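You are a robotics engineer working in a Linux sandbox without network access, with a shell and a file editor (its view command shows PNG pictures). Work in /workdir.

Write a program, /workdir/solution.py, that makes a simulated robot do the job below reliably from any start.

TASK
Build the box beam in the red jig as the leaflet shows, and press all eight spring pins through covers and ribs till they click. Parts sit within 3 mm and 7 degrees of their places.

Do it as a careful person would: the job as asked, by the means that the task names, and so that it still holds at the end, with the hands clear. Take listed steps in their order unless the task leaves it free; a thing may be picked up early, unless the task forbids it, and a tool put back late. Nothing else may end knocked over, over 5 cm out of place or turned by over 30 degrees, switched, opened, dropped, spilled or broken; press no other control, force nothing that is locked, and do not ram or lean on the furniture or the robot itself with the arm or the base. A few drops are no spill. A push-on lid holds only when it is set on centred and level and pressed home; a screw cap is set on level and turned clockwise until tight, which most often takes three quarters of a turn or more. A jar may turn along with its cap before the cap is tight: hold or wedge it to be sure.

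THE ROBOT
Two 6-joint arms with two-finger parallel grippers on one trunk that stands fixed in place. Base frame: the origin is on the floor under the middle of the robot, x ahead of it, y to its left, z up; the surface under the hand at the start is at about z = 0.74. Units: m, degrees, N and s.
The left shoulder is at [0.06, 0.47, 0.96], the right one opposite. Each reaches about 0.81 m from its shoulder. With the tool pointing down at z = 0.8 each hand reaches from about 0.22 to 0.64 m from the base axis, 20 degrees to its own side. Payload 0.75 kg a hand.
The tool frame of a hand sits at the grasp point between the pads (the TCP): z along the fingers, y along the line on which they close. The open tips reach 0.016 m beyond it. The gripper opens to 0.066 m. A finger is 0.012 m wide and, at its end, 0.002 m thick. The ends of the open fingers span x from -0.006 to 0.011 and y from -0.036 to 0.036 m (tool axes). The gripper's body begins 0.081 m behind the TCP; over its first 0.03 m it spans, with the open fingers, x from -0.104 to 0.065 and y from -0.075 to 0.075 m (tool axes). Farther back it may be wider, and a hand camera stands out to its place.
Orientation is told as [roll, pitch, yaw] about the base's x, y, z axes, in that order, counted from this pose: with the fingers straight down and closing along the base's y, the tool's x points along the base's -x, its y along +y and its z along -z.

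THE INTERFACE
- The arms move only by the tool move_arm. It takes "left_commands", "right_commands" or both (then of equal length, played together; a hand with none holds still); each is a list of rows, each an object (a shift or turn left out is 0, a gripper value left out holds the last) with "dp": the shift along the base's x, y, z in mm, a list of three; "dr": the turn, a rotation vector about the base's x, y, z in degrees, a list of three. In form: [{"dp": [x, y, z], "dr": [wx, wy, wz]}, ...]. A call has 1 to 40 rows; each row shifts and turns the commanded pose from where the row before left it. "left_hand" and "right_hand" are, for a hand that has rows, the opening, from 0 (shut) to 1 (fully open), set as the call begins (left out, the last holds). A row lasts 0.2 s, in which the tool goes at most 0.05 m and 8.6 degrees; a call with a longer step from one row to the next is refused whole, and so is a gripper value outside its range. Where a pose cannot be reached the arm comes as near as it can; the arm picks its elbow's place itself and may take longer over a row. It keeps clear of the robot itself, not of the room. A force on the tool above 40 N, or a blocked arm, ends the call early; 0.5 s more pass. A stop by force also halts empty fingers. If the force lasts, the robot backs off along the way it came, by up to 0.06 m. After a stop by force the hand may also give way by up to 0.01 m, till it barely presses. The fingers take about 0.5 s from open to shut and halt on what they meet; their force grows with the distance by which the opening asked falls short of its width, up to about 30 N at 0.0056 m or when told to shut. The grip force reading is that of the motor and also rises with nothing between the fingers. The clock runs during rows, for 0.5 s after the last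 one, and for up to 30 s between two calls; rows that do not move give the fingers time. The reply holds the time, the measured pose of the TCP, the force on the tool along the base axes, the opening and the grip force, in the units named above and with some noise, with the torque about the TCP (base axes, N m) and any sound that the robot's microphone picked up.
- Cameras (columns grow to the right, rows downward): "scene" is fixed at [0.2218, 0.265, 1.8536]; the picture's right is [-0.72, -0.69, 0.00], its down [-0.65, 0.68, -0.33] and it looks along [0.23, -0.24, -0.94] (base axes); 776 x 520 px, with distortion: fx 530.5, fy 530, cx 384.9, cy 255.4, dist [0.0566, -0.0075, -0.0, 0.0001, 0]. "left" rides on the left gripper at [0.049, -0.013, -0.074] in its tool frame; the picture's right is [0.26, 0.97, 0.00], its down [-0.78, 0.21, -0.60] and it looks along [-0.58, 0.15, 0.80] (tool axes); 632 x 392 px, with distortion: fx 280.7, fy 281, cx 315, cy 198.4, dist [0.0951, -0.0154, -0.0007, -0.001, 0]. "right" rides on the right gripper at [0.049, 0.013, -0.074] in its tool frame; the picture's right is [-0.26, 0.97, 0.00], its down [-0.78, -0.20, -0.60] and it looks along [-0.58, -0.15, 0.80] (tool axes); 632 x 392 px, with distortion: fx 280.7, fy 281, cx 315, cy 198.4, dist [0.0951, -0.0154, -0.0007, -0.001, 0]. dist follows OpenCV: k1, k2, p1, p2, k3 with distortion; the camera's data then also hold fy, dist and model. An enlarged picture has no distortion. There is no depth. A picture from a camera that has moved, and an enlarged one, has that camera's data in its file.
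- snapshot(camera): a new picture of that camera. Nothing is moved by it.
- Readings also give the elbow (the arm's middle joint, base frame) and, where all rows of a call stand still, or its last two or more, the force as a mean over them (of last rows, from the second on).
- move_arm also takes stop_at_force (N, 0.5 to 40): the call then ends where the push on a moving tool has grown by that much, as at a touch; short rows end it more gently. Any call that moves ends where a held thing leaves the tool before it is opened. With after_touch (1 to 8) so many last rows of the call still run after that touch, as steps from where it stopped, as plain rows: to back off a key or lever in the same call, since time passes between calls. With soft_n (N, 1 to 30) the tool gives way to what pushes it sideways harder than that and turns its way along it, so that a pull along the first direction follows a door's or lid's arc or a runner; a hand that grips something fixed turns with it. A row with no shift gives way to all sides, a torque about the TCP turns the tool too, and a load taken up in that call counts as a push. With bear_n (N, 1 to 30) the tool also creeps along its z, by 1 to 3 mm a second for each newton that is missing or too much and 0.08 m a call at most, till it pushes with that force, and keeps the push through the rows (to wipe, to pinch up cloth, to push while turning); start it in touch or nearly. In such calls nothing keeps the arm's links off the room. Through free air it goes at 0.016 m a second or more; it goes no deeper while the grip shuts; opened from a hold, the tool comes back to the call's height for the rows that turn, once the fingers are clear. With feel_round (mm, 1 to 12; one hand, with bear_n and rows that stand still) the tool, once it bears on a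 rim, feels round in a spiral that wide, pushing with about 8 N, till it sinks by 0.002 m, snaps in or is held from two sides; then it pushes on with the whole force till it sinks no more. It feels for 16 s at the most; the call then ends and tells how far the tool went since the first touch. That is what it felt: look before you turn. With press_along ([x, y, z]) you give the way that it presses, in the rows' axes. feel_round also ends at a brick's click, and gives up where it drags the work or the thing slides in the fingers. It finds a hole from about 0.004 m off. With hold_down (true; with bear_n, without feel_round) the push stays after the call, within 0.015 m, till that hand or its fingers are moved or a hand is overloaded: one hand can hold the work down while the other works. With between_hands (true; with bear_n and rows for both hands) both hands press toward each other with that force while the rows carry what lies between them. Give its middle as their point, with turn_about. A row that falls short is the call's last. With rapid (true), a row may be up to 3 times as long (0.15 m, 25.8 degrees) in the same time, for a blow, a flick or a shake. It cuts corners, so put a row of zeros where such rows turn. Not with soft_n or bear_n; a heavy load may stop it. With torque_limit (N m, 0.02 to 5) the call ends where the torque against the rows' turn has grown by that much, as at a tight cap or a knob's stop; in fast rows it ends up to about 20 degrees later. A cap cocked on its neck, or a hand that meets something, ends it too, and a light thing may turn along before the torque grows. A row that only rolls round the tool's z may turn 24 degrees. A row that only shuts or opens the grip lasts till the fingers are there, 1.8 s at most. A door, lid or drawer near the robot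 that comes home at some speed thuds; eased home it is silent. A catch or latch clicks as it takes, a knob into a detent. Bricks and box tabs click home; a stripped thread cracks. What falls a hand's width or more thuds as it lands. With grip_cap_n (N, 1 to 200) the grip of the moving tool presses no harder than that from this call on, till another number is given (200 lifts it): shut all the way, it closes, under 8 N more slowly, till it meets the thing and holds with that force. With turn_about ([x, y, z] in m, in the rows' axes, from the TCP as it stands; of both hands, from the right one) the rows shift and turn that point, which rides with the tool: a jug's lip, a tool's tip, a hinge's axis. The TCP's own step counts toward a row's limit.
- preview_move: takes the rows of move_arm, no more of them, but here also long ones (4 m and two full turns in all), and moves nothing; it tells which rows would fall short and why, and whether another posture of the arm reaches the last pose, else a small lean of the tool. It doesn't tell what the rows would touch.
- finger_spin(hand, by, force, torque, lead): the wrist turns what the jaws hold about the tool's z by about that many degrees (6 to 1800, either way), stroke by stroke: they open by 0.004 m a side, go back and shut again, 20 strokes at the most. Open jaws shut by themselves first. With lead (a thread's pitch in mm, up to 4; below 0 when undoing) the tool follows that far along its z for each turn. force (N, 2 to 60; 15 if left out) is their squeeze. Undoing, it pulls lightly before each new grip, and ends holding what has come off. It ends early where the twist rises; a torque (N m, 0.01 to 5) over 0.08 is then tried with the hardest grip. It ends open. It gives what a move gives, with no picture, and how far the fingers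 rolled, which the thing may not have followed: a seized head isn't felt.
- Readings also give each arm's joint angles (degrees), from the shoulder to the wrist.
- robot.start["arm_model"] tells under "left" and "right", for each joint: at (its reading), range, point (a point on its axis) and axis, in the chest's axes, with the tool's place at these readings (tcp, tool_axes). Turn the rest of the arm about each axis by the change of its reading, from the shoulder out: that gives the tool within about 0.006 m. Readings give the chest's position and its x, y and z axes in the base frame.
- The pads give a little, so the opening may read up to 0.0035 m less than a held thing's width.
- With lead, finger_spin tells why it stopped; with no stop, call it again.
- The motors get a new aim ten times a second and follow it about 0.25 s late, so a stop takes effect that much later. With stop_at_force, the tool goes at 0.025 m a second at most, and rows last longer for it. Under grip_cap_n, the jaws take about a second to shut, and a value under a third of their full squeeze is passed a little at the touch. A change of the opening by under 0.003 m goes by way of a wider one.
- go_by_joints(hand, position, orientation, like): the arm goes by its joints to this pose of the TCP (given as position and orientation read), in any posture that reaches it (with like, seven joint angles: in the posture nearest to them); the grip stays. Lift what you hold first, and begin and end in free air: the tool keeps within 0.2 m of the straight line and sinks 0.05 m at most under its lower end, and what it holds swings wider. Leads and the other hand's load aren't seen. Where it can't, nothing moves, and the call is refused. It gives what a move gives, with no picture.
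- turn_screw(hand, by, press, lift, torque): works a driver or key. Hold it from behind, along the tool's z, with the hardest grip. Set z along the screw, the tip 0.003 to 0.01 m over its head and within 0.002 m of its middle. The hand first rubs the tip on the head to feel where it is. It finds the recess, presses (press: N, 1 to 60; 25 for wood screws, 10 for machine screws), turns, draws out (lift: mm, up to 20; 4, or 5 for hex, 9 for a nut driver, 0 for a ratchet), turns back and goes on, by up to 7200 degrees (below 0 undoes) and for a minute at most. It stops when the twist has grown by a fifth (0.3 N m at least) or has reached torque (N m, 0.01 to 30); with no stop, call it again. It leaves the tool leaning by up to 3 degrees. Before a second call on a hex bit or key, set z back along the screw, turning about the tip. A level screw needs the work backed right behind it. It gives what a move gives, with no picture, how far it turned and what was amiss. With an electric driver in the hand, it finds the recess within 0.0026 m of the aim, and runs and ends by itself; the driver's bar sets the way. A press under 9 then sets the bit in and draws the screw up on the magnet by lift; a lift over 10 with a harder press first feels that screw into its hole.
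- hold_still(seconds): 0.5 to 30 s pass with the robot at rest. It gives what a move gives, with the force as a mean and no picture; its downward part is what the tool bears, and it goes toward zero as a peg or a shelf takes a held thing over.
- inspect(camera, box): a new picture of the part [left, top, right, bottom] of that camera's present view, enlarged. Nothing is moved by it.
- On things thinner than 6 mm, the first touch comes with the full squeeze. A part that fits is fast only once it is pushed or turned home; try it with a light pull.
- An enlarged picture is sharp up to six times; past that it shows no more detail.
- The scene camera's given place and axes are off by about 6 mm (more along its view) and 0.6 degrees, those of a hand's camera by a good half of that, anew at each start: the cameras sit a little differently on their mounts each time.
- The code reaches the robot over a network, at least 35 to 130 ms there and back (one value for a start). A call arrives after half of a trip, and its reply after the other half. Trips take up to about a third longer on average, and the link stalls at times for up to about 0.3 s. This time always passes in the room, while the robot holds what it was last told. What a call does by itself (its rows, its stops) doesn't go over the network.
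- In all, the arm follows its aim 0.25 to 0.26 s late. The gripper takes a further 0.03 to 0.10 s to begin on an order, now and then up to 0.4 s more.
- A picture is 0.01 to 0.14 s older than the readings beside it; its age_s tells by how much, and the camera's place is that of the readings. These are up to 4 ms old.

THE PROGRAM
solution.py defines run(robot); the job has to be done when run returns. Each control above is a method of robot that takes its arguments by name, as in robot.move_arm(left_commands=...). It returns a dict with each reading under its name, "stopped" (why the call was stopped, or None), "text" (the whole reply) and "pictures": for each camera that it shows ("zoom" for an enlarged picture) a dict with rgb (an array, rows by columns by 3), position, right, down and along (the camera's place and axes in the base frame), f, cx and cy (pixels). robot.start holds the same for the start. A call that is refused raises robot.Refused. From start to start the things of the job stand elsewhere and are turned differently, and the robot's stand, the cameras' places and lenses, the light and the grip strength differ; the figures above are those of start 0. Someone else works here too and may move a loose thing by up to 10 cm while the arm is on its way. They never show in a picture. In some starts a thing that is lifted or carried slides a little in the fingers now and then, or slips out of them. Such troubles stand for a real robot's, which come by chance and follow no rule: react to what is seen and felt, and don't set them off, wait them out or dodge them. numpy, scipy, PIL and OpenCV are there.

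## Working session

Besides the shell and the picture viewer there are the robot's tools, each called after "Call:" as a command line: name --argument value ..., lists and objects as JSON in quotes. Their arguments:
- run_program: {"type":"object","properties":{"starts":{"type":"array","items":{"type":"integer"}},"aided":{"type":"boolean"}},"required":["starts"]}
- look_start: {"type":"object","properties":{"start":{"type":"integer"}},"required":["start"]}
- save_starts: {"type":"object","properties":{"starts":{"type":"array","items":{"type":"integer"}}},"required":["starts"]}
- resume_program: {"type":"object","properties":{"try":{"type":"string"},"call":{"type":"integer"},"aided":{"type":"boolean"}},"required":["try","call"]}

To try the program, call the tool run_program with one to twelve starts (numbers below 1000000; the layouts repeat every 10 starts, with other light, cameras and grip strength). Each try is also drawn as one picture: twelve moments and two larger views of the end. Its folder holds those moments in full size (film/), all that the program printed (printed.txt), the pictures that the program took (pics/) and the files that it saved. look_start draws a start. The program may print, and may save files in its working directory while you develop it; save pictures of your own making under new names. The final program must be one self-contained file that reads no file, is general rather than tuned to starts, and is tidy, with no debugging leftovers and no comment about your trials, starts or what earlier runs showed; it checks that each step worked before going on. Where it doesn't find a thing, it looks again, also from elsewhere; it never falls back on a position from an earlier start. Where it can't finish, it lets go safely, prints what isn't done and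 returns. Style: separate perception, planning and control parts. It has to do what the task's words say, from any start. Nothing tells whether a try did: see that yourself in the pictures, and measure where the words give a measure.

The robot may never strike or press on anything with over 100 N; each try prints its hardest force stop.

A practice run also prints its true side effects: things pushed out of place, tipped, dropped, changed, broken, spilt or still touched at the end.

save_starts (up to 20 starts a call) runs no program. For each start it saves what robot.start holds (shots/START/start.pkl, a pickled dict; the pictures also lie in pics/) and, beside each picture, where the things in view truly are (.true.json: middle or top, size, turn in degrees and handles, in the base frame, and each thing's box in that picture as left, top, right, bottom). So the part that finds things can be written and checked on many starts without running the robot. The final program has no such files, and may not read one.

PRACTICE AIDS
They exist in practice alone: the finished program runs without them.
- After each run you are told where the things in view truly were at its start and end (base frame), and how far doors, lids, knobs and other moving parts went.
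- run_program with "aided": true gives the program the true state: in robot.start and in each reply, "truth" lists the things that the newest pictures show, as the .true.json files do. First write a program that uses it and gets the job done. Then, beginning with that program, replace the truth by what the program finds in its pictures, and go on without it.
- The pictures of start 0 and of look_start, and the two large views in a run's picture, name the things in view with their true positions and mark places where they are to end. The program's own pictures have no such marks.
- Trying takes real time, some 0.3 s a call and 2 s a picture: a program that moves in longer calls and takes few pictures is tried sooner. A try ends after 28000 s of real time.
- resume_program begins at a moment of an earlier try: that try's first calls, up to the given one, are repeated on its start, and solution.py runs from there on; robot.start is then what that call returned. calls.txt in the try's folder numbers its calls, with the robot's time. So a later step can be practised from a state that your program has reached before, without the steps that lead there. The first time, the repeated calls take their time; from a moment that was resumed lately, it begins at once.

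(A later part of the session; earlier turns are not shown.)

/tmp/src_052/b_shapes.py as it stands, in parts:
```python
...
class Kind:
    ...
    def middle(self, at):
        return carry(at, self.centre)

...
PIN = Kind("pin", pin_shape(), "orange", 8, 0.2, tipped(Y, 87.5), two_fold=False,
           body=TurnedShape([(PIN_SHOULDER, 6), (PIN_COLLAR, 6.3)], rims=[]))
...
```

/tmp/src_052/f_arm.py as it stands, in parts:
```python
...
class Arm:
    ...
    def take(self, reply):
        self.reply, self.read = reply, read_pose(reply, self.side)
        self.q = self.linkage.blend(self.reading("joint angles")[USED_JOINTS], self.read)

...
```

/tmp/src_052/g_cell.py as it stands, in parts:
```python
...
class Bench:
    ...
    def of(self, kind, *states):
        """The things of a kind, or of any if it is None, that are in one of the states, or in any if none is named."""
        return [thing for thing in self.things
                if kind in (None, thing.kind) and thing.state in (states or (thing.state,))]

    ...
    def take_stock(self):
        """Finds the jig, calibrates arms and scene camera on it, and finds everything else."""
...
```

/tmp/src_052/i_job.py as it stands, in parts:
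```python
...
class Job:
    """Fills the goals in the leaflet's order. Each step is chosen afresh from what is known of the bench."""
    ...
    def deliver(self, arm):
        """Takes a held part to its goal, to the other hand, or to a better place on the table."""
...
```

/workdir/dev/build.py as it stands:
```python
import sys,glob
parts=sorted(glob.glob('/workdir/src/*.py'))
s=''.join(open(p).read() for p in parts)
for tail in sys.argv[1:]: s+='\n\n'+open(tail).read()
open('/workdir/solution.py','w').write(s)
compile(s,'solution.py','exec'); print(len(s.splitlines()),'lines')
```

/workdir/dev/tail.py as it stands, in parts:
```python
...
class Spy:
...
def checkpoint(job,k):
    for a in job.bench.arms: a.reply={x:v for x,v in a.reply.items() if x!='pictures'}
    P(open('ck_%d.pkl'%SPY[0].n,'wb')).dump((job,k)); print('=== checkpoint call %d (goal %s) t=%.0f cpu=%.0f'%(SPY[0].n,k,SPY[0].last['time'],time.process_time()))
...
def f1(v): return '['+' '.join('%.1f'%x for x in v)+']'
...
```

Call:
run_program --starts '[307,317,327,337,347,357,367,377,387,397,407,417]' --aided true

```text
start 307: the program ran to its end; ended at 443 s after 179 calls; force stops 0; side effects: none; picture: runs/053_start307/film.png
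truly, at the start (base frame, m): notched channel middle [0.375, -0.029, 0.763], turned -98.0 degrees; flanged rib middle [0.527, 0.137, 0.759], turned 7.0 degrees; flanged rib middle [0.565, 0.305, 0.759], turned -76.0 degrees; flanged rib middle [0.511, 0.253, 0.759], turned -78.0 degrees; flanged rib middle [0.431, 0.302, 0.759], turned -103.0 degrees; baffle plate middle [0.595, 0.23, 0.779], turned -90.0 degrees; baffle plate middle [0.595, 0.19, 0.779], turned -90.0 degrees; baffle plate middle [0.595, 0.15, 0.779], turned -90.0 degrees; hat cover middle [0.382, -0.383, 0.748], turned -84.0 degrees; hat cover middle [0.457, -0.34, 0.748], turned -86.0 degrees; spring pin middle [0.366, -0.258, 0.746], turned 22.0 degrees; spring pin middle [0.479, -0.065, 0.749], turned -92.0 degrees; spring pin middle [0.319, -0.203, 0.746], turned 7.0 degrees; spring pin middle [0.529, -0.278, 0.746], turned -114.0 degrees; spring pin middle [0.627, -0.214, 0.748], turned -85.0 degrees; spring pin middle [0.78, -0.43, 0.746], turned 29.0 degrees
truly, at the end (base frame, m): notched channel middle [0.555, -0.09, 0.773], turned -90.0 degrees; flanged rib middle [0.527, 0.137, 0.759], turned 7.0 degrees; flanged rib middle [0.565, 0.305, 0.759], turned -76.0 degrees; flanged rib middle [0.358, 0.001, 0.759], turned 143.0 degrees; flanged rib middle [0.555, -0.056, 0.771], turned 90.0 degrees; baffle plate middle [0.595, 0.23, 0.779], turned -90.0 degrees; baffle plate middle [0.595, 0.19, 0.779], turned -90.0 degrees; baffle plate middle [0.595, 0.15, 0.779], turned -90.0 degrees; hat cover middle [0.382, -0.383, 0.748], turned -84.0 degrees; hat cover middle [0.457, -0.34, 0.748], turned -86.0 degrees; spring pin middle [0.366, -0.258, 0.746], turned 22.0 degrees; spring pin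 middle [0.479, -0.065, 0.749], turned -92.0 degrees; spring pin middle [0.529, -0.278, 0.746], turned -114.0 degrees; spring pin middle [0.627, -0.214, 0.748], turned -85.0 degrees; spring pin middle [0.78, -0.43, 0.746], turned 29.0 degrees; spring pin middle [0.451, -0.154, 0.746], turned 170.0 degrees

start 317: the program ran to its end; ended at 502 s after 201 calls; force stops 0; side effects: none; picture: runs/053_start317/film.png
truly, at the start (base frame, m): notched channel middle [0.375, -0.029, 0.763], turned -98.0 degrees; flanged rib middle [0.527, 0.137, 0.759], turned 7.0 degrees; flanged rib middle [0.565, 0.305, 0.759], turned -76.0 degrees; flanged rib middle [0.511, 0.253, 0.759], turned -78.0 degrees; flanged rib middle [0.431, 0.302, 0.759], turned -103.0 degrees; baffle plate middle [0.595, 0.23, 0.779], turned -90.0 degrees; baffle plate middle [0.595, 0.19, 0.779], turned -90.0 degrees; baffle plate middle [0.595, 0.15, 0.779], turned -90.0 degrees; hat cover middle [0.382, -0.383, 0.748], turned -84.0 degrees; hat cover middle [0.457, -0.34, 0.748], turned -86.0 degrees; spring pin middle [0.366, -0.258, 0.746], turned 22.0 degrees; spring pin middle [0.479, -0.065, 0.749], turned -92.0 degrees; spring pin middle [0.319, -0.203, 0.746], turned 7.0 degrees; spring pin middle [0.529, -0.278, 0.746], turned -114.0 degrees; spring pin middle [0.627, -0.214, 0.748], turned -85.0 degrees; spring pin middle [0.78, -0.43, 0.746], turned 29.0 degrees
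truly, at the end (base frame, m): notched channel middle [0.555, -0.09, 0.773], turned -90.0 degrees; flanged rib middle [0.354, 0.001, 0.759], turned 90.0 degrees; flanged rib middle [0.555, -0.123, 0.771], turned -90.0 degrees; flanged rib middle [0.556, 0.005, 0.771], turned -90.0 degrees; flanged rib middle [0.555, -0.057, 0.771], turned 91.0 degrees; baffle plate middle [0.595, 0.23, 0.779], turned -90.0 degrees; baffle plate middle [0.596, 0.19, 0.779], turned -90.0 degrees; baffle plate middle [0.595, 0.15, 0.779], turned -90.0 degrees; hat cover middle [0.382, -0.383, 0.748], turned -84.0 degrees; hat cover middle [0.457, -0.34, 0.748], turned -86.0 degrees; spring pin middle [0.366, -0.258, 0.746], turned 22.0 degrees; spring pin middle [0.479, -0.065, 0.749], turned -92.0 degrees; spring pin middle [0.319, -0.203, 0.746], turned 7.0 degrees; spring pin middle [0.529, -0.278, 0.746], turned -114.0 degrees; spring pin middle [0.627, -0.214, 0.748], turned -85.0 degrees; spring pin middle [0.78, -0.43, 0.746], turned 29.0 degrees

start 327: the program ran to its end; ended at 512 s after 203 calls; force stops 0; side effects: none; picture: runs/053_start327/film.png
truly, at the start (base frame, m): notched channel middle [0.375, -0.029, 0.763], turned -98.0 degrees; flanged rib middle [0.527, 0.137, 0.759], turned 7.0 degrees; flanged rib middle [0.565, 0.305, 0.759], turned -76.0 degrees; flanged rib middle [0.511, 0.253, 0.759], turned -78.0 degrees; flanged rib middle [0.431, 0.302, 0.759], turned -103.0 degrees; baffle plate middle [0.595, 0.23, 0.779], turned -90.0 degrees; baffle plate middle [0.595, 0.19, 0.779], turned -90.0 degrees; baffle plate middle [0.595, 0.15, 0.779], turned -90.0 degrees; hat cover middle [0.382, -0.383, 0.748], turned -84.0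 degrees; hat cover middle [0.457, -0.34, 0.748], turned -86.0 degrees; spring pin middle [0.366, -0.258, 0.746], turned 22.0 degrees; spring pin middle [0.479, -0.065, 0.749], turned -92.0 degrees; spring pin middle [0.319, -0.203, 0.746], turned 7.0 degrees; spring pin middle [0.529, -0.278, 0.746], turned -114.0 degrees; spring pin middle [0.627, -0.214, 0.748], turned -85.0 degrees; spring pin middle [0.78, -0.43, 0.746], turned 29.0 degrees
truly, at the end (base frame, m): notched channel middle [0.555, -0.09, 0.773], turned -90.0 degrees; flanged rib middle [0.355, 0.001, 0.759], turned 90.0 degrees; flanged rib middle [0.555, -0.123, 0.771], turned -90.0 degrees; flanged rib middle [0.555, 0.005, 0.771], turned -90.0 degrees; flanged rib middle [0.555, -0.056, 0.771], turned 90.0 degrees; baffle plate middle [0.595, 0.23, 0.779], turned -90.0 degrees; baffle plate middle [0.595, 0.19, 0.779], turned -90.0 degrees; baffle plate middle [0.595, 0.15, 0.779], turned -90.0 degrees; hat cover middle [0.382, -0.383, 0.748], turned -84.0 degrees; hat cover middle [0.457, -0.34, 0.748], turned -86.0 degrees; spring pin middle [0.366, -0.258, 0.746], turned 22.0 degrees; spring pin middle [0.479, -0.065, 0.749], turned -92.0 degrees; spring pin middle [0.529, -0.278, 0.746], turned -114.0 degrees; spring pin middle [0.627, -0.214, 0.748], turned -85.0 degrees; spring pin middle [0.78, -0.43, 0.746], turned 29.0 degrees; spring pin middle [0.451, -0.154, 0.746], turned 170.0 degrees

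start 337: the program ran to its end; ended at 422 s after 186 calls; force stops 0; side effects: none; picture: runs/053_start337/film.png
truly, at the start (base frame, m): notched channel middle [0.375, -0.029, 0.763], turned -98.0 degrees; flanged rib middle [0.527, 0.137, 0.759], turned 7.0 degrees; flanged rib middle [0.565, 0.305, 0.759], turned -76.0 degrees; flanged rib middle [0.511, 0.253, 0.759], turned -78.0 degrees; flanged rib middle [0.431, 0.302, 0.759], turned -103.0 degrees; baffle plate middle [0.595, 0.23, 0.779], turned -90.0 degrees; baffle plate middle [0.595, 0.19, 0.779], turned -90.0 degrees; baffle plate middle [0.595, 0.15, 0.779], turned -90.0 degrees; hat cover middle [0.382, -0.383, 0.748], turned -84.0 degrees; hat cover middle [0.457, -0.34, 0.748], turned -86.0 degrees; spring pin middle [0.366, -0.258, 0.746], turned 22.0 degrees; spring pin middle [0.479, -0.065, 0.749], turned -92.0 degrees; spring pin middle [0.319, -0.203, 0.746], turned 7.0 degrees; spring pin middle [0.529, -0.278, 0.746], turned -114.0 degrees; spring pin middle [0.627, -0.214, 0.748], turned -85.0 degrees; spring pin middle [0.78, -0.43, 0.746], turned 29.0 degrees
truly, at the end (base frame, m): notched channel middle [0.555, -0.09, 0.773], turned -90.0 degrees; flanged rib middle [0.565, 0.305, 0.759], turned -76.0 degrees; flanged rib middle [0.354, 0.0, 0.759], turned 144.0 degrees; flanged rib middle [0.556, -0.056, 0.771], turned 90.0 degrees; baffle plate middle [0.595, 0.23, 0.779], turned -90.0 degrees; baffle plate middle [0.595, 0.19, 0.779], turned -90.0 degrees; baffle plate middle [0.595, 0.15, 0.779], turned -90.0 degrees; hat cover middle [0.382, -0.383, 0.748], turned -84.0 degrees; hat cover middle [0.457, -0.34, 0.748], turned -86.0 degrees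; spring pin middle [0.366, -0.258, 0.746], turned 22.0 degrees; spring pin middle [0.479, -0.065, 0.749], turned -92.0 degrees; spring pin middle [0.319, -0.203, 0.746], turned 7.0 degrees; spring pin middle [0.529, -0.278, 0.746], turned -114.0 degrees; spring pin middle [0.627, -0.214, 0.748], turned -85.0 degrees; spring pin middle [0.78, -0.43, 0.746], turned 29.0 degrees; spring pin middle [0.451, -0.154, 0.746], turned 170.0 degrees

start 347: the program ran to its end; ended at 498 s after 211 calls; force stops 0; side effects: none; picture: runs/053_start347/film.png
truly, at the start (base frame, m): notched channel middle [0.375, -0.029, 0.763], turned -98.0 degrees; flanged rib middle [0.527, 0.137, 0.759], turned 7.0 degrees; flanged rib middle [0.565, 0.305, 0.759], turned -76.0 degrees; flanged rib middle [0.511, 0.253, 0.759], turned -78.0 degrees; flanged rib middle [0.431, 0.302, 0.759], turned -103.0 degrees; baffle plate middle [0.595, 0.23, 0.779], turned -90.0 degrees; baffle plate middle [0.595, 0.19, 0.779], turned -90.0 degrees; baffle plate middle [0.595, 0.15, 0.779], turned -90.0 degrees; hat cover middle [0.382, -0.383, 0.748], turned -84.0 degrees; hat cover middle [0.457, -0.34, 0.748], turned -86.0 degrees; spring pin middle [0.366, -0.258, 0.746], turned 22.0 degrees; spring pin middle [0.479, -0.065, 0.749], turned -92.0 degrees; spring pin middle [0.319, -0.203, 0.746], turned 7.0 degrees; spring pin middle [0.529, -0.278, 0.746], turned -114.0 degrees; spring pin middle [0.627, -0.214, 0.748], turned -85.0 degrees; spring pin middle [0.78, -0.43, 0.746], turned 29.0 degrees
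truly, at the end (base frame, m): notched channel middle [0.555, -0.09, 0.773], turned -90.0 degrees; flanged rib middle [0.351, 0.003, 0.759], turned 90.0 degrees; flanged rib middle [0.555, -0.056, 0.771], turned 90.0 degrees; flanged rib middle [0.555, 0.006, 0.771], turned -90.0 degrees; flanged rib middle [0.555, -0.123, 0.771], turned -89.0 degrees; baffle plate middle [0.595, 0.23, 0.779], turned -90.0 degrees; baffle plate middle [0.595, 0.19, 0.779], turned -90.0 degrees; baffle plate middle [0.595, 0.15, 0.779], turned -90.0 degrees; hat cover middle [0.382, -0.383, 0.748], turned -84.0 degrees; hat cover middle [0.457, -0.34, 0.748], turned -86.0 degrees; spring pin middle [0.366, -0.258, 0.746], turned 22.0 degrees; spring pin middle [0.479, -0.065, 0.749], turned -92.0 degrees; spring pin middle [0.319, -0.203, 0.746], turned 7.0 degrees; spring pin middle [0.529, -0.278, 0.746], turned -114.0 degrees; spring pin middle [0.627, -0.214, 0.748], turned -85.0 degrees; spring pin middle [0.78, -0.43, 0.746], turned 29.0 degrees

start 357: the program ran to its end; ended at 457 s after 191 calls; force stops 0; side effects: none; picture: runs/053_start357/film.png
truly, at the start (base frame, m): notched channel middle [0.375, -0.029, 0.763], turned -98.0 degrees; flanged rib middle [0.527, 0.137, 0.759], turned 7.0 degrees; flanged rib middle [0.565, 0.305, 0.759], turned -76.0 degrees; flanged rib middle [0.511, 0.253, 0.759], turned -78.0 degrees; flanged rib middle [0.431, 0.302, 0.759], turned -103.0 degrees; baffle plate middle [0.595, 0.23, 0.779], turned -90.0 degrees; baffle plate middle [0.595, 0.19, 0.779], turned -90.0 degrees; baffle plate middle [0.595, 0.15, 0.779], turned -90.0 degrees; hat cover middle [0.382, -0.383, 0.748], turned -84.0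 degrees; hat cover middle [0.457, -0.34, 0.748], turned -86.0 degrees; spring pin middle [0.366, -0.258, 0.746], turned 22.0 degrees; spring pin middle [0.479, -0.065, 0.749], turned -92.0 degrees; spring pin middle [0.319, -0.203, 0.746], turned 7.0 degrees; spring pin middle [0.529, -0.278, 0.746], turned -114.0 degrees; spring pin middle [0.627, -0.214, 0.748], turned -85.0 degrees; spring pin middle [0.78, -0.43, 0.746], turned 29.0 degrees
truly, at the end (base frame, m): notched channel middle [0.555, -0.09, 0.773], turned -90.0 degrees; flanged rib middle [0.527, 0.137, 0.759], turned 7.0 degrees; flanged rib middle [0.555, -0.056, 0.771], turned 90.0 degrees; flanged rib middle [0.358, 0.002, 0.759], turned 144.0 degrees; flanged rib middle [0.431, 0.28, 0.749], turned -95.0 degrees; baffle plate middle [0.595, 0.23, 0.779], turned -90.0 degrees; baffle plate middle [0.595, 0.19, 0.779], turned -90.0 degrees; baffle plate middle [0.595, 0.15, 0.779], turned -90.0 degrees; hat cover middle [0.382, -0.383, 0.748], turned -84.0 degrees; hat cover middle [0.457, -0.34, 0.748], turned -86.0 degrees; spring pin middle [0.366, -0.258, 0.746], turned 22.0 degrees; spring pin middle [0.479, -0.065, 0.749], turned -92.0 degrees; spring pin middle [0.319, -0.203, 0.746], turned 7.0 degrees; spring pin middle [0.529, -0.278, 0.746], turned -114.0 degrees; spring pin middle [0.627, -0.214, 0.748], turned -85.0 degrees; spring pin middle [0.78, -0.43, 0.746], turned 29.0 degrees

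start 367: the program ran to its end; ended at 515 s after 208 calls; force stops 0; side effects: none; picture: runs/053_start367/film.png
truly, at the start (base frame, m): notched channel middle [0.375, -0.029, 0.763], turned -98.0 degrees; flanged rib middle [0.527, 0.137, 0.759], turned 7.0 degrees; flanged rib middle [0.565, 0.305, 0.759], turned -76.0 degrees; flanged rib middle [0.511, 0.253, 0.759], turned -78.0 degrees; flanged rib middle [0.431, 0.302, 0.759], turned -103.0 degrees; baffle plate middle [0.595, 0.23, 0.779], turned -90.0 degrees; baffle plate middle [0.595, 0.19, 0.779], turned -90.0 degrees; baffle plate middle [0.595, 0.15, 0.779], turned -90.0 degrees; hat cover middle [0.382, -0.383, 0.748], turned -84.0 degrees; hat cover middle [0.457, -0.34, 0.748], turned -86.0 degrees; spring pin middle [0.366, -0.258, 0.746], turned 22.0 degrees; spring pin middle [0.479, -0.065, 0.749], turned -92.0 degrees; spring pin middle [0.319, -0.203, 0.746], turned 7.0 degrees; spring pin middle [0.529, -0.278, 0.746], turned -114.0 degrees; spring pin middle [0.627, -0.214, 0.748], turned -85.0 degrees; spring pin middle [0.78, -0.43, 0.746], turned 29.0 degrees
truly, at the end (base frame, m): notched channel middle [0.555, -0.09, 0.773], turned -90.0 degrees; flanged rib middle [0.355, 0.0, 0.759], turned 91.0 degrees; flanged rib middle [0.555, -0.123, 0.771], turned -90.0 degrees; flanged rib middle [0.555, 0.005, 0.771], turned -90.0 degrees; flanged rib middle [0.556, -0.056, 0.771], turned 90.0 degrees; baffle plate middle [0.595, 0.23, 0.779], turned -90.0 degrees; baffle plate middle [0.595, 0.19, 0.779], turned -90.0 degrees; baffle plate middle [0.595, 0.15, 0.779], turned -90.0 degrees; hat cover middle [0.382, -0.383, 0.748], turned -84.0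 degrees; hat cover middle [0.457, -0.34, 0.748], turned -86.0 degrees; spring pin middle [0.366, -0.258, 0.746], turned 22.0 degrees; spring pin middle [0.479, -0.065, 0.749], turned -92.0 degrees; spring pin middle [0.319, -0.203, 0.746], turned 7.0 degrees; spring pin middle [0.529, -0.278, 0.746], turned -114.0 degrees; spring pin middle [0.627, -0.214, 0.748], turned -85.0 degrees; spring pin middle [0.78, -0.43, 0.746], turned 29.0 degrees

start 377: the program ran to its end; ended at 463 s after 195 calls; force stops 0; side effects: beam rib is still touched; picture: runs/053_start377/film.png
truly, at the start (base frame, m): notched channel middle [0.375, -0.029, 0.763], turned -98.0 degrees; flanged rib middle [0.527, 0.137, 0.759], turned 7.0 degrees; flanged rib middle [0.565, 0.305, 0.759], turned -76.0 degrees; flanged rib middle [0.511, 0.253, 0.759], turned -78.0 degrees; flanged rib middle [0.431, 0.302, 0.759], turned -103.0 degrees; baffle plate middle [0.595, 0.23, 0.779], turned -90.0 degrees; baffle plate middle [0.595, 0.19, 0.779], turned -90.0 degrees; baffle plate middle [0.595, 0.15, 0.779], turned -90.0 degrees; hat cover middle [0.382, -0.383, 0.748], turned -84.0 degrees; hat cover middle [0.457, -0.34, 0.748], turned -86.0 degrees; spring pin middle [0.366, -0.258, 0.746], turned 22.0 degrees; spring pin middle [0.479, -0.065, 0.749], turned -92.0 degrees; spring pin middle [0.319, -0.203, 0.746], turned 7.0 degrees; spring pin middle [0.529, -0.278, 0.746], turned -114.0 degrees; spring pin middle [0.627, -0.214, 0.748], turned -85.0 degrees; spring pin middle [0.78, -0.43, 0.746], turned 29.0 degrees
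truly, at the end (base frame, m): notched channel middle [0.555, -0.09, 0.773], turned -90.0 degrees; flanged rib middle [0.527, 0.137, 0.759], turned 7.0 degrees; flanged rib middle [0.38, 0.043, 0.749], turned -171.0 degrees; flanged rib middle [0.512, 0.253, 0.796], turned -78.0 degrees; flanged rib middle [0.555, -0.058, 0.771], turned 90.0 degrees; baffle plate middle [0.595, 0.23, 0.779], turned -90.0 degrees; baffle plate middle [0.595, 0.19, 0.779], turned -90.0 degrees; baffle plate middle [0.595, 0.15, 0.779], turned -90.0 degrees; hat cover middle [0.382, -0.383, 0.748], turned -84.0 degrees; hat cover middle [0.457, -0.34, 0.748], turned -86.0 degrees; spring pin middle [0.366, -0.258, 0.746], turned 22.0 degrees; spring pin middle [0.479, -0.065, 0.749], turned -92.0 degrees; spring pin middle [0.319, -0.203, 0.746], turned 7.0 degrees; spring pin middle [0.529, -0.278, 0.746], turned -114.0 degrees; spring pin middle [0.627, -0.214, 0.748], turned -85.0 degrees; spring pin middle [0.78, -0.43, 0.746], turned 29.0 degrees

start 387: the program ran to its end; ended at 459 s after 190 calls; force stops 0; side effects: none; picture: runs/053_start387/film.png
truly, at the start (base frame, m): notched channel middle [0.375, -0.029, 0.763], turned -98.0 degrees; flanged rib middle [0.527, 0.137, 0.759], turned 7.0 degrees; flanged rib middle [0.565, 0.305, 0.759], turned -76.0 degrees; flanged rib middle [0.511, 0.253, 0.759], turned -78.0 degrees; flanged rib middle [0.431, 0.302, 0.759], turned -103.0 degrees; baffle plate middle [0.595, 0.23, 0.779], turned -90.0 degrees; baffle plate middle [0.595, 0.19, 0.779], turned -90.0 degrees; baffle plate middle [0.595, 0.15, 0.779], turned -90.0 degrees; hat cover middle [0.382, -0.383, 0.748], turned -84.0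 degrees; hat cover middle [0.457, -0.34, 0.748], turned -86.0 degrees; spring pin middle [0.366, -0.258, 0.746], turned 22.0 degrees; spring pin middle [0.479, -0.065, 0.749], turned -92.0 degrees; spring pin middle [0.319, -0.203, 0.746], turned 7.0 degrees; spring pin middle [0.529, -0.278, 0.746], turned -114.0 degrees; spring pin middle [0.627, -0.214, 0.748], turned -85.0 degrees; spring pin middle [0.78, -0.43, 0.746], turned 29.0 degrees
truly, at the end (base frame, m): notched channel middle [0.555, -0.09, 0.773], turned -90.0 degrees; flanged rib middle [0.527, 0.137, 0.759], turned 7.0 degrees; flanged rib middle [0.354, 0.0, 0.759], turned -108.0 degrees; flanged rib middle [0.556, 0.004, 0.771], turned -90.0 degrees; flanged rib middle [0.556, -0.057, 0.771], turned 90.0 degrees; baffle plate middle [0.595, 0.23, 0.779], turned -90.0 degrees; baffle plate middle [0.595, 0.19, 0.779], turned -90.0 degrees; baffle plate middle [0.595, 0.15, 0.779], turned -90.0 degrees; hat cover middle [0.382, -0.383, 0.748], turned -84.0 degrees; hat cover middle [0.457, -0.34, 0.748], turned -86.0 degrees; spring pin middle [0.366, -0.258, 0.746], turned 22.0 degrees; spring pin middle [0.479, -0.065, 0.749], turned -92.0 degrees; spring pin middle [0.319, -0.203, 0.746], turned 7.0 degrees; spring pin middle [0.529, -0.278, 0.746], turned -114.0 degrees; spring pin middle [0.627, -0.214, 0.748], turned -85.0 degrees; spring pin middle [0.78, -0.43, 0.746], turned 29.0 degrees

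start 397: the program ran to its end; ended at 493 s after 205 calls; force stops 0; side effects: none; picture: runs/053_start397/film.png
truly, at the start (base frame, m): notched channel middle [0.375, -0.029, 0.763], turned -98.0 degrees; flanged rib middle [0.527, 0.137, 0.759], turned 7.0 degrees; flanged rib middle [0.565, 0.305, 0.759], turned -76.0 degrees; flanged rib middle [0.511, 0.253, 0.759], turned -78.0 degrees; flanged rib middle [0.431, 0.302, 0.759], turned -103.0 degrees; baffle plate middle [0.595, 0.23, 0.779], turned -90.0 degrees; baffle plate middle [0.595, 0.19, 0.779], turned -90.0 degrees; baffle plate middle [0.595, 0.15, 0.779], turned -90.0 degrees; hat cover middle [0.382, -0.383, 0.748], turned -84.0 degrees; hat cover middle [0.457, -0.34, 0.748], turned -86.0 degrees; spring pin middle [0.366, -0.258, 0.746], turned 22.0 degrees; spring pin middle [0.479, -0.065, 0.749], turned -92.0 degrees; spring pin middle [0.319, -0.203, 0.746], turned 7.0 degrees; spring pin middle [0.529, -0.278, 0.746], turned -114.0 degrees; spring pin middle [0.627, -0.214, 0.748], turned -85.0 degrees; spring pin middle [0.78, -0.43, 0.746], turned 29.0 degrees
truly, at the end (base frame, m): notched channel middle [0.555, -0.09, 0.773], turned -90.0 degrees; flanged rib middle [0.354, 0.001, 0.759], turned 90.0 degrees; flanged rib middle [0.555, 0.005, 0.771], turned -90.0 degrees; flanged rib middle [0.555, -0.057, 0.771], turned 90.0 degrees; flanged rib middle [0.555, -0.123, 0.771], turned -90.0 degrees; baffle plate middle [0.595, 0.23, 0.779], turned -90.0 degrees; baffle plate middle [0.595, 0.19, 0.779], turned -90.0 degrees; baffle plate middle [0.595, 0.15, 0.779], turned -90.0 degrees; hat cover middle [0.382, -0.383, 0.748], turned -84.0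 degrees; hat cover middle [0.457, -0.34, 0.748], turned -86.0 degrees; spring pin middle [0.366, -0.258, 0.746], turned 22.0 degrees; spring pin middle [0.479, -0.065, 0.749], turned -92.0 degrees; spring pin middle [0.319, -0.203, 0.746], turned 7.0 degrees; spring pin middle [0.529, -0.278, 0.746], turned -114.0 degrees; spring pin middle [0.627, -0.214, 0.748], turned -85.0 degrees; spring pin middle [0.78, -0.43, 0.746], turned 29.0 degrees

start 407: the program ran to its end; ended at 442 s after 190 calls; force stops 0; side effects: none; picture: runs/053_start407/film.png
truly, at the start (base frame, m): notched channel middle [0.375, -0.029, 0.763], turned -98.0 degrees; flanged rib middle [0.527, 0.137, 0.759], turned 7.0 degrees; flanged rib middle [0.565, 0.305, 0.759], turned -76.0 degrees; flanged rib middle [0.511, 0.253, 0.759], turned -78.0 degrees; flanged rib middle [0.431, 0.302, 0.759], turned -103.0 degrees; baffle plate middle [0.595, 0.23, 0.779], turned -90.0 degrees; baffle plate middle [0.595, 0.19, 0.779], turned -90.0 degrees; baffle plate middle [0.595, 0.15, 0.779], turned -90.0 degrees; hat cover middle [0.382, -0.383, 0.748], turned -84.0 degrees; hat cover middle [0.457, -0.34, 0.748], turned -86.0 degrees; spring pin middle [0.366, -0.258, 0.746], turned 22.0 degrees; spring pin middle [0.479, -0.065, 0.749], turned -92.0 degrees; spring pin middle [0.319, -0.203, 0.746], turned 7.0 degrees; spring pin middle [0.529, -0.278, 0.746], turned -114.0 degrees; spring pin middle [0.627, -0.214, 0.748], turned -85.0 degrees; spring pin middle [0.78, -0.43, 0.746], turned 29.0 degrees
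truly, at the end (base frame, m): notched channel middle [0.555, -0.09, 0.773], turned -90.0 degrees; flanged rib middle [0.527, 0.137, 0.759], turned 7.0 degrees; flanged rib middle [0.565, 0.305, 0.759], turned -76.0 degrees; flanged rib middle [0.556, 0.005, 0.771], turned -90.0 degrees; flanged rib middle [0.556, -0.056, 0.771], turned 90.0 degrees; baffle plate middle [0.595, 0.23, 0.779], turned -90.0 degrees; baffle plate middle [0.595, 0.19, 0.779], turned -90.0 degrees; hat cover middle [0.382, -0.383, 0.748], turned -84.0 degrees; hat cover middle [0.457, -0.34, 0.748], turned -86.0 degrees; spring pin middle [0.366, -0.258, 0.746], turned 22.0 degrees; spring pin middle [0.479, -0.065, 0.749], turned -92.0 degrees; spring pin middle [0.319, -0.203, 0.746], turned 7.0 degrees; spring pin middle [0.529, -0.278, 0.746], turned -114.0 degrees; spring pin middle [0.627, -0.214, 0.748], turned -85.0 degrees; spring pin middle [0.78, -0.43, 0.746], turned 29.0 degrees; spring pin middle [0.451, -0.154, 0.746], turned 170.0 degrees

start 417: the program ran to its end; ended at 505 s after 207 calls; force stops 0; side effects: none; picture: runs/053_start417/film.png
truly, at the start (base frame, m): notched channel middle [0.375, -0.029, 0.763], turned -98.0 degrees; flanged rib middle [0.527, 0.137, 0.759], turned 7.0 degrees; flanged rib middle [0.565, 0.305, 0.759], turned -76.0 degrees; flanged rib middle [0.511, 0.253, 0.759], turned -78.0 degrees; flanged rib middle [0.431, 0.302, 0.759], turned -103.0 degrees; baffle plate middle [0.595, 0.23, 0.779], turned -90.0 degrees; baffle plate middle [0.595, 0.19, 0.779], turned -90.0 degrees; baffle plate middle [0.595, 0.15, 0.779], turned -90.0 degrees; hat cover middle [0.382, -0.383, 0.748], turned -84.0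 degrees; hat cover middle [0.457, -0.34, 0.748], turned -86.0 degrees; spring pin middle [0.366, -0.258, 0.746], turned 22.0 degrees; spring pin middle [0.479, -0.065, 0.749], turned -92.0 degrees; spring pin middle [0.319, -0.203, 0.746], turned 7.0 degrees; spring pin middle [0.529, -0.278, 0.746], turned -114.0 degrees; spring pin middle [0.627, -0.214, 0.748], turned -85.0 degrees; spring pin middle [0.78, -0.43, 0.746], turned 29.0 degrees
truly, at the end (base frame, m): notched channel middle [0.555, -0.09, 0.773], turned -90.0 degrees; flanged rib middle [0.353, 0.002, 0.759], turned 90.0 degrees; flanged rib middle [0.555, -0.122, 0.771], turned -90.0 degrees; flanged rib middle [0.554, 0.005, 0.771], turned -90.0 degrees; flanged rib middle [0.555, -0.057, 0.771], turned 90.0 degrees; baffle plate middle [0.595, 0.23, 0.779], turned -90.0 degrees; baffle plate middle [0.595, 0.19, 0.779], turned -90.0 degrees; baffle plate middle [0.595, 0.15, 0.779], turned -90.0 degrees; hat cover middle [0.382, -0.383, 0.748], turned -84.0 degrees; hat cover middle [0.457, -0.34, 0.748], turned -86.0 degrees; spring pin middle [0.366, -0.258, 0.746], turned 22.0 degrees; spring pin middle [0.479, -0.065, 0.749], turned -92.0 degrees; spring pin middle [0.319, -0.203, 0.746], turned 7.0 degrees; spring pin middle [0.529, -0.278, 0.746], turned -114.0 degrees; spring pin middle [0.627, -0.214, 0.748], turned -85.0 degrees; spring pin middle [0.78, -0.43, 0.746], turned 29.0 degrees
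```

```bash
cd /workdir; grep -H "^!!" runs/053_*/printed.txt | sed 's/runs.//; s/.printed.txt//' | cut -c1-190; cat > dev/t7.py <<'E'
KEEP[0]=True
def run(robot):
    SPY[0]=spy=Spy(robot)
    try:
        job=Job(spy); b=job.bench; b.take_stock(); QUIET[0]=False; checkpoint(job,0)
        far=lambda: max(b.of(PIN),key=lambda t:t.at[0,3])
        def go():
            for arm in b.arms:
                if arm.load: return job.deliver(arm)
            job.take([far()])
        step=go
        for _ in range(14):
            try: step(); step=go
            except Setback as e: step=job.recover
            if not b.of(None,'held') and not b.of(None,'lost') and far().at[0,3]<760: break
        print('RESULT',spy.n,[(t.state,f1(PIN.middle(t.at))) for t in b.of(PIN) if t.at[0,3]>700])
    except Exception: traceback.print_exc(file=sys.stdout)
    finally: print('\n'*3000)
E
python3 dev/build.py dev/tail.py dev/t7.py
```

```text
053_start357:!! [75] the left arm's move ended early: stopped in row 7 (left hand): the held thing left the tool; the commanded pose is now the measured one
053_start357:!! [164] the left arm's move ended early: stopped in row 7 (left hand): the held thing left the tool; the commanded pose is now the measured one
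053_start377:!! [100] the right arm's move ended early: stopped in row 9 (right hand): the held thing left the tool; the commanded pose is now the measured one
053_start377:!! [159] the rib is held up, 14 mm short
3184 lines
```

Call:
run_program --starts '[307,317,327,337,347,357,367,377]' --aided true

```text
start 307: the program ran to its end; ended at 192 s after 60 calls; force stops 0; side effects: none; picture: runs/054_start307/film.png
truly, at the start (base frame, m): notched channel middle [0.375, -0.029, 0.763], turned -98.0 degrees; flanged rib middle [0.527, 0.137, 0.759], turned 7.0 degrees; flanged rib middle [0.565, 0.305, 0.759], turned -76.0 degrees; flanged rib middle [0.511, 0.253, 0.759], turned -78.0 degrees; flanged rib middle [0.431, 0.302, 0.759], turned -103.0 degrees; baffle plate middle [0.595, 0.23, 0.779], turned -90.0 degrees; baffle plate middle [0.595, 0.19, 0.779], turned -90.0 degrees; baffle plate middle [0.595, 0.15, 0.779], turned -90.0 degrees; hat cover middle [0.382, -0.383, 0.748], turned -84.0 degrees; hat cover middle [0.457, -0.34, 0.748], turned -86.0 degrees; spring pin middle [0.366, -0.258, 0.746], turned 22.0 degrees; spring pin middle [0.479, -0.065, 0.749], turned -92.0 degrees; spring pin middle [0.319, -0.203, 0.746], turned 7.0 degrees; spring pin middle [0.529, -0.278, 0.746], turned -114.0 degrees; spring pin middle [0.627, -0.214, 0.748], turned -85.0 degrees; spring pin middle [0.78, -0.43, 0.746], turned 29.0 degrees
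truly, at the end (base frame, m): notched channel middle [0.375, -0.029, 0.763], turned -98.0 degrees; flanged rib middle [0.527, 0.137, 0.759], turned 7.0 degrees; flanged rib middle [0.565, 0.305, 0.759], turned -76.0 degrees; flanged rib middle [0.511, 0.253, 0.759], turned -78.0 degrees; flanged rib middle [0.431, 0.302, 0.759], turned -103.0 degrees; baffle plate middle [0.595, 0.23, 0.779], turned -90.0 degrees; baffle plate middle [0.595, 0.19, 0.779], turned -90.0 degrees; baffle plate middle [0.595, 0.15, 0.779], turned -90.0 degrees; hat cover middle [0.382, -0.383, 0.748], turned -84.0 degrees; hat cover middle [0.457, -0.34, 0.748], turned -86.0 degrees; spring pin middle [0.366, -0.258, 0.746], turned 22.0 degrees; spring pin middle [0.479, -0.065, 0.749], turned -92.0 degrees; spring pin middle [0.319, -0.203, 0.746], turned 7.0 degrees; spring pin middle [0.529, -0.278, 0.746], turned -114.0 degrees; spring pin middle [0.627, -0.214, 0.748], turned -85.0 degrees; spring pin middle [0.411, -0.219, 0.746], turned -109.0 degrees

start 317: the program ran to its end; ended at 190 s after 63 calls; force stops 0; side effects: none; picture: runs/054_start317/film.png
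truly, at the start (base frame, m): notched channel middle [0.375, -0.029, 0.763], turned -98.0 degrees; flanged rib middle [0.527, 0.137, 0.759], turned 7.0 degrees; flanged rib middle [0.565, 0.305, 0.759], turned -76.0 degrees; flanged rib middle [0.511, 0.253, 0.759], turned -78.0 degrees; flanged rib middle [0.431, 0.302, 0.759], turned -103.0 degrees; baffle plate middle [0.595, 0.23, 0.779], turned -90.0 degrees; baffle plate middle [0.595, 0.19, 0.779], turned -90.0 degrees; baffle plate middle [0.595, 0.15, 0.779], turned -90.0 degrees; hat cover middle [0.382, -0.383, 0.748], turned -84.0 degrees; hat cover middle [0.457, -0.34, 0.748], turned -86.0 degrees; spring pin middle [0.366, -0.258, 0.746], turned 22.0 degrees; spring pin middle [0.479, -0.065, 0.749], turned -92.0 degrees; spring pin middle [0.319, -0.203, 0.746], turned 7.0 degrees; spring pin middle [0.529, -0.278, 0.746], turned -114.0 degrees; spring pin middle [0.627, -0.214, 0.748], turned -85.0 degrees; spring pin middle [0.78, -0.43, 0.746], turned 29.0 degrees
truly, at the end (base frame, m): notched channel middle [0.375, -0.029, 0.763], turned -98.0 degrees; flanged rib middle [0.527, 0.137, 0.759], turned 7.0 degrees; flanged rib middle [0.565, 0.305, 0.759], turned -76.0 degrees; flanged rib middle [0.511, 0.253, 0.759], turned -78.0 degrees; flanged rib middle [0.431, 0.302, 0.759], turned -103.0 degrees; baffle plate middle [0.595, 0.23, 0.779], turned -90.0 degrees; baffle plate middle [0.595, 0.19, 0.779], turned -90.0 degrees; baffle plate middle [0.595, 0.15, 0.779], turned -90.0 degrees; hat cover middle [0.382, -0.383, 0.748], turned -84.0 degrees; hat cover middle [0.457, -0.34, 0.748], turned -86.0 degrees; spring pin middle [0.366, -0.258, 0.746], turned 22.0 degrees; spring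 pin middle [0.479, -0.065, 0.749], turned -92.0 degrees; spring pin middle [0.319, -0.203, 0.746], turned 7.0 degrees; spring pin middle [0.529, -0.278, 0.746], turned -114.0 degrees; spring pin middle [0.627, -0.214, 0.748], turned -85.0 degrees; spring pin middle [0.323, 0.154, 0.746], turned 124.0 degrees

start 327: the program ran to its end; ended at 204 s after 66 calls; force stops 0; side effects: none; picture: runs/054_start327/film.png
truly, at the start (base frame, m): notched channel middle [0.375, -0.029, 0.763], turned -98.0 degrees; flanged rib middle [0.527, 0.137, 0.759], turned 7.0 degrees; flanged rib middle [0.565, 0.305, 0.759], turned -76.0 degrees; flanged rib middle [0.511, 0.253, 0.759], turned -78.0 degrees; flanged rib middle [0.431, 0.302, 0.759], turned -103.0 degrees; baffle plate middle [0.595, 0.23, 0.779], turned -90.0 degrees; baffle plate middle [0.595, 0.19, 0.779], turned -90.0 degrees; baffle plate middle [0.595, 0.15, 0.779], turned -90.0 degrees; hat cover middle [0.382, -0.383, 0.748], turned -84.0 degrees; hat cover middle [0.457, -0.34, 0.748], turned -86.0 degrees; spring pin middle [0.366, -0.258, 0.746], turned 22.0 degrees; spring pin middle [0.479, -0.065, 0.749], turned -92.0 degrees; spring pin middle [0.319, -0.203, 0.746], turned 7.0 degrees; spring pin middle [0.529, -0.278, 0.746], turned -114.0 degrees; spring pin middle [0.627, -0.214, 0.748], turned -85.0 degrees; spring pin middle [0.78, -0.43, 0.746], turned 29.0 degrees
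truly, at the end (base frame, m): notched channel middle [0.375, -0.029, 0.763], turned -98.0 degrees; flanged rib middle [0.527, 0.137, 0.759], turned 7.0 degrees; flanged rib middle [0.565, 0.305, 0.759], turned -76.0 degrees; flanged rib middle [0.511, 0.253, 0.759], turned -78.0 degrees; flanged rib middle [0.431, 0.302, 0.759], turned -103.0 degrees; baffle plate middle [0.595, 0.23, 0.779], turned -90.0 degrees; baffle plate middle [0.595, 0.19, 0.779], turned -90.0 degrees; baffle plate middle [0.595, 0.15, 0.779], turned -90.0 degrees; hat cover middle [0.382, -0.383, 0.748], turned -84.0 degrees; hat cover middle [0.457, -0.34, 0.748], turned -86.0 degrees; spring pin middle [0.366, -0.258, 0.746], turned 22.0 degrees; spring pin middle [0.479, -0.065, 0.749], turned -92.0 degrees; spring pin middle [0.319, -0.203, 0.746], turned 7.0 degrees; spring pin middle [0.529, -0.278, 0.746], turned -114.0 degrees; spring pin middle [0.627, -0.214, 0.748], turned -85.0 degrees; spring pin middle [0.324, 0.156, 0.746], turned 122.0 degrees

start 337: the program ran to its end; ended at 190 s after 64 calls; force stops 0; side effects: none; picture: runs/054_start337/film.png
truly, at the start (base frame, m): notched channel middle [0.375, -0.029, 0.763], turned -98.0 degrees; flanged rib middle [0.527, 0.137, 0.759], turned 7.0 degrees; flanged rib middle [0.565, 0.305, 0.759], turned -76.0 degrees; flanged rib middle [0.511, 0.253, 0.759], turned -78.0 degrees; flanged rib middle [0.431, 0.302, 0.759], turned -103.0 degrees; baffle plate middle [0.595, 0.23, 0.779], turned -90.0 degrees; baffle plate middle [0.595, 0.19, 0.779], turned -90.0 degrees; baffle plate middle [0.595, 0.15, 0.779], turned -90.0 degrees; hat cover middle [0.382, -0.383, 0.748], turned -84.0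 degrees; hat cover middle [0.457, -0.34, 0.748], turned -86.0 degrees; spring pin middle [0.366, -0.258, 0.746], turned 22.0 degrees; spring pin middle [0.479, -0.065, 0.749], turned -92.0 degrees; spring pin middle [0.319, -0.203, 0.746], turned 7.0 degrees; spring pin middle [0.529, -0.278, 0.746], turned -114.0 degrees; spring pin middle [0.627, -0.214, 0.748], turned -85.0 degrees; spring pin middle [0.78, -0.43, 0.746], turned 29.0 degrees
truly, at the end (base frame, m): notched channel middle [0.375, -0.029, 0.763], turned -98.0 degrees; flanged rib middle [0.527, 0.137, 0.759], turned 7.0 degrees; flanged rib middle [0.565, 0.305, 0.759], turned -76.0 degrees; flanged rib middle [0.511, 0.253, 0.759], turned -78.0 degrees; flanged rib middle [0.431, 0.302, 0.759], turned -103.0 degrees; baffle plate middle [0.595, 0.23, 0.779], turned -90.0 degrees; baffle plate middle [0.595, 0.19, 0.779], turned -90.0 degrees; baffle plate middle [0.595, 0.15, 0.779], turned -90.0 degrees; hat cover middle [0.382, -0.383, 0.748], turned -84.0 degrees; hat cover middle [0.457, -0.34, 0.748], turned -86.0 degrees; spring pin middle [0.366, -0.258, 0.746], turned 22.0 degrees; spring pin middle [0.479, -0.065, 0.749], turned -92.0 degrees; spring pin middle [0.319, -0.203, 0.746], turned 7.0 degrees; spring pin middle [0.529, -0.278, 0.746], turned -114.0 degrees; spring pin middle [0.627, -0.214, 0.748], turned -85.0 degrees; spring pin middle [0.412, -0.221, 0.746], turned -112.0 degrees

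start 347: the program ran to its end; ended at 183 s after 63 calls; force stops 0; side effects: none; picture: runs/054_start347/film.png
truly, at the start (base frame, m): notched channel middle [0.375, -0.029, 0.763], turned -98.0 degrees; flanged rib middle [0.527, 0.137, 0.759], turned 7.0 degrees; flanged rib middle [0.565, 0.305, 0.759], turned -76.0 degrees; flanged rib middle [0.511, 0.253, 0.759], turned -78.0 degrees; flanged rib middle [0.431, 0.302, 0.759], turned -103.0 degrees; baffle plate middle [0.595, 0.23, 0.779], turned -90.0 degrees; baffle plate middle [0.595, 0.19, 0.779], turned -90.0 degrees; baffle plate middle [0.595, 0.15, 0.779], turned -90.0 degrees; hat cover middle [0.382, -0.383, 0.748], turned -84.0 degrees; hat cover middle [0.457, -0.34, 0.748], turned -86.0 degrees; spring pin middle [0.366, -0.258, 0.746], turned 22.0 degrees; spring pin middle [0.479, -0.065, 0.749], turned -92.0 degrees; spring pin middle [0.319, -0.203, 0.746], turned 7.0 degrees; spring pin middle [0.529, -0.278, 0.746], turned -114.0 degrees; spring pin middle [0.627, -0.214, 0.748], turned -85.0 degrees; spring pin middle [0.78, -0.43, 0.746], turned 29.0 degrees
truly, at the end (base frame, m): notched channel middle [0.375, -0.029, 0.763], turned -98.0 degrees; flanged rib middle [0.527, 0.137, 0.759], turned 7.0 degrees; flanged rib middle [0.565, 0.305, 0.759], turned -76.0 degrees; flanged rib middle [0.511, 0.253, 0.759], turned -78.0 degrees; flanged rib middle [0.431, 0.302, 0.759], turned -103.0 degrees; baffle plate middle [0.595, 0.23, 0.779], turned -90.0 degrees; baffle plate middle [0.595, 0.19, 0.779], turned -90.0 degrees; baffle plate middle [0.595, 0.15, 0.779], turned -90.0 degrees; hat cover middle [0.382, -0.383, 0.748], turned -84.0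 degrees; hat cover middle [0.457, -0.34, 0.748], turned -86.0 degrees; spring pin middle [0.366, -0.258, 0.746], turned 22.0 degrees; spring pin middle [0.479, -0.065, 0.749], turned -92.0 degrees; spring pin middle [0.319, -0.203, 0.746], turned 7.0 degrees; spring pin middle [0.529, -0.278, 0.746], turned -114.0 degrees; spring pin middle [0.627, -0.214, 0.748], turned -85.0 degrees; spring pin middle [0.454, -0.217, 0.746], turned 16.0 degrees

start 357: the program ran to its end; ended at 184 s after 64 calls; force stops 0; side effects: none; picture: runs/054_start357/film.png
truly, at the start (base frame, m): notched channel middle [0.375, -0.029, 0.763], turned -98.0 degrees; flanged rib middle [0.527, 0.137, 0.759], turned 7.0 degrees; flanged rib middle [0.565, 0.305, 0.759], turned -76.0 degrees; flanged rib middle [0.511, 0.253, 0.759], turned -78.0 degrees; flanged rib middle [0.431, 0.302, 0.759], turned -103.0 degrees; baffle plate middle [0.595, 0.23, 0.779], turned -90.0 degrees; baffle plate middle [0.595, 0.19, 0.779], turned -90.0 degrees; baffle plate middle [0.595, 0.15, 0.779], turned -90.0 degrees; hat cover middle [0.382, -0.383, 0.748], turned -84.0 degrees; hat cover middle [0.457, -0.34, 0.748], turned -86.0 degrees; spring pin middle [0.366, -0.258, 0.746], turned 22.0 degrees; spring pin middle [0.479, -0.065, 0.749], turned -92.0 degrees; spring pin middle [0.319, -0.203, 0.746], turned 7.0 degrees; spring pin middle [0.529, -0.278, 0.746], turned -114.0 degrees; spring pin middle [0.627, -0.214, 0.748], turned -85.0 degrees; spring pin middle [0.78, -0.43, 0.746], turned 29.0 degrees
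truly, at the end (base frame, m): notched channel middle [0.375, -0.029, 0.763], turned -98.0 degrees; flanged rib middle [0.527, 0.137, 0.759], turned 7.0 degrees; flanged rib middle [0.565, 0.305, 0.759], turned -76.0 degrees; flanged rib middle [0.511, 0.253, 0.759], turned -78.0 degrees; flanged rib middle [0.431, 0.302, 0.759], turned -103.0 degrees; baffle plate middle [0.595, 0.23, 0.779], turned -90.0 degrees; baffle plate middle [0.595, 0.19, 0.779], turned -90.0 degrees; baffle plate middle [0.595, 0.15, 0.779], turned -90.0 degrees; hat cover middle [0.382, -0.383, 0.748], turned -84.0 degrees; hat cover middle [0.457, -0.34, 0.748], turned -86.0 degrees; spring pin middle [0.366, -0.258, 0.746], turned 22.0 degrees; spring pin middle [0.479, -0.065, 0.749], turned -92.0 degrees; spring pin middle [0.319, -0.203, 0.746], turned 7.0 degrees; spring pin middle [0.529, -0.278, 0.746], turned -114.0 degrees; spring pin middle [0.627, -0.214, 0.748], turned -85.0 degrees; spring pin middle [0.329, 0.157, 0.746], turned 123.0 degrees

start 367: the program ran to its end; ended at 191 s after 63 calls; force stops 0; side effects: none; picture: runs/054_start367/film.png
truly, at the start (base frame, m): notched channel middle [0.375, -0.029, 0.763], turned -98.0 degrees; flanged rib middle [0.527, 0.137, 0.759], turned 7.0 degrees; flanged rib middle [0.565, 0.305, 0.759], turned -76.0 degrees; flanged rib middle [0.511, 0.253, 0.759], turned -78.0 degrees; flanged rib middle [0.431, 0.302, 0.759], turned -103.0 degrees; baffle plate middle [0.595, 0.23, 0.779], turned -90.0 degrees; baffle plate middle [0.595, 0.19, 0.779], turned -90.0 degrees; baffle plate middle [0.595, 0.15, 0.779], turned -90.0 degrees; hat cover middle [0.382, -0.383, 0.748], turned -84.0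 degrees; hat cover middle [0.457, -0.34, 0.748], turned -86.0 degrees; spring pin middle [0.366, -0.258, 0.746], turned 22.0 degrees; spring pin middle [0.479, -0.065, 0.749], turned -92.0 degrees; spring pin middle [0.319, -0.203, 0.746], turned 7.0 degrees; spring pin middle [0.529, -0.278, 0.746], turned -114.0 degrees; spring pin middle [0.627, -0.214, 0.748], turned -85.0 degrees; spring pin middle [0.78, -0.43, 0.746], turned 29.0 degrees
truly, at the end (base frame, m): notched channel middle [0.375, -0.029, 0.763], turned -98.0 degrees; flanged rib middle [0.527, 0.137, 0.759], turned 7.0 degrees; flanged rib middle [0.565, 0.305, 0.759], turned -76.0 degrees; flanged rib middle [0.511, 0.253, 0.759], turned -78.0 degrees; flanged rib middle [0.431, 0.302, 0.759], turned -103.0 degrees; baffle plate middle [0.595, 0.23, 0.779], turned -90.0 degrees; baffle plate middle [0.595, 0.19, 0.779], turned -90.0 degrees; baffle plate middle [0.595, 0.15, 0.779], turned -90.0 degrees; hat cover middle [0.382, -0.383, 0.748], turned -84.0 degrees; hat cover middle [0.457, -0.34, 0.748], turned -86.0 degrees; spring pin middle [0.366, -0.258, 0.746], turned 22.0 degrees; spring pin middle [0.479, -0.065, 0.749], turned -92.0 degrees; spring pin middle [0.319, -0.203, 0.746], turned 7.0 degrees; spring pin middle [0.529, -0.278, 0.746], turned -114.0 degrees; spring pin middle [0.627, -0.214, 0.748], turned -85.0 degrees; spring pin middle [0.409, -0.219, 0.746], turned -110.0 degrees

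start 377: the program ran to its end; ended at 191 s after 78 calls; force stops 0; side effects: none; picture: runs/054_start377/film.png
truly, at the start (base frame, m): notched channel middle [0.375, -0.029, 0.763], turned -98.0 degrees; flanged rib middle [0.527, 0.137, 0.759], turned 7.0 degrees; flanged rib middle [0.565, 0.305, 0.759], turned -76.0 degrees; flanged rib middle [0.511, 0.253, 0.759], turned -78.0 degrees; flanged rib middle [0.431, 0.302, 0.759], turned -103.0 degrees; baffle plate middle [0.595, 0.23, 0.779], turned -90.0 degrees; baffle plate middle [0.595, 0.19, 0.779], turned -90.0 degrees; baffle plate middle [0.595, 0.15, 0.779], turned -90.0 degrees; hat cover middle [0.382, -0.383, 0.748], turned -84.0 degrees; hat cover middle [0.457, -0.34, 0.748], turned -86.0 degrees; spring pin middle [0.366, -0.258, 0.746], turned 22.0 degrees; spring pin middle [0.479, -0.065, 0.749], turned -92.0 degrees; spring pin middle [0.319, -0.203, 0.746], turned 7.0 degrees; spring pin middle [0.529, -0.278, 0.746], turned -114.0 degrees; spring pin middle [0.627, -0.214, 0.748], turned -85.0 degrees; spring pin middle [0.78, -0.43, 0.746], turned 29.0 degrees
truly, at the end (base frame, m): notched channel middle [0.375, -0.029, 0.763], turned -98.0 degrees; flanged rib middle [0.527, 0.137, 0.759], turned 7.0 degrees; flanged rib middle [0.565, 0.305, 0.759], turned -76.0 degrees; flanged rib middle [0.511, 0.253, 0.759], turned -78.0 degrees; flanged rib middle [0.431, 0.302, 0.759], turned -103.0 degrees; baffle plate middle [0.595, 0.23, 0.779], turned -90.0 degrees; baffle plate middle [0.595, 0.19, 0.779], turned -90.0 degrees; baffle plate middle [0.595, 0.15, 0.779], turned -90.0 degrees; hat cover middle [0.382, -0.383, 0.748], turned -84.0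 degrees; hat cover middle [0.457, -0.34, 0.748], turned -86.0 degrees; spring pin middle [0.366, -0.258, 0.746], turned 22.0 degrees; spring pin middle [0.479, -0.065, 0.749], turned -92.0 degrees; spring pin middle [0.319, -0.203, 0.746], turned 7.0 degrees; spring pin middle [0.529, -0.278, 0.746], turned -114.0 degrees; spring pin middle [0.627, -0.214, 0.748], turned -85.0 degrees; spring pin middle [0.406, -0.243, 0.746], turned -112.0 degrees
```

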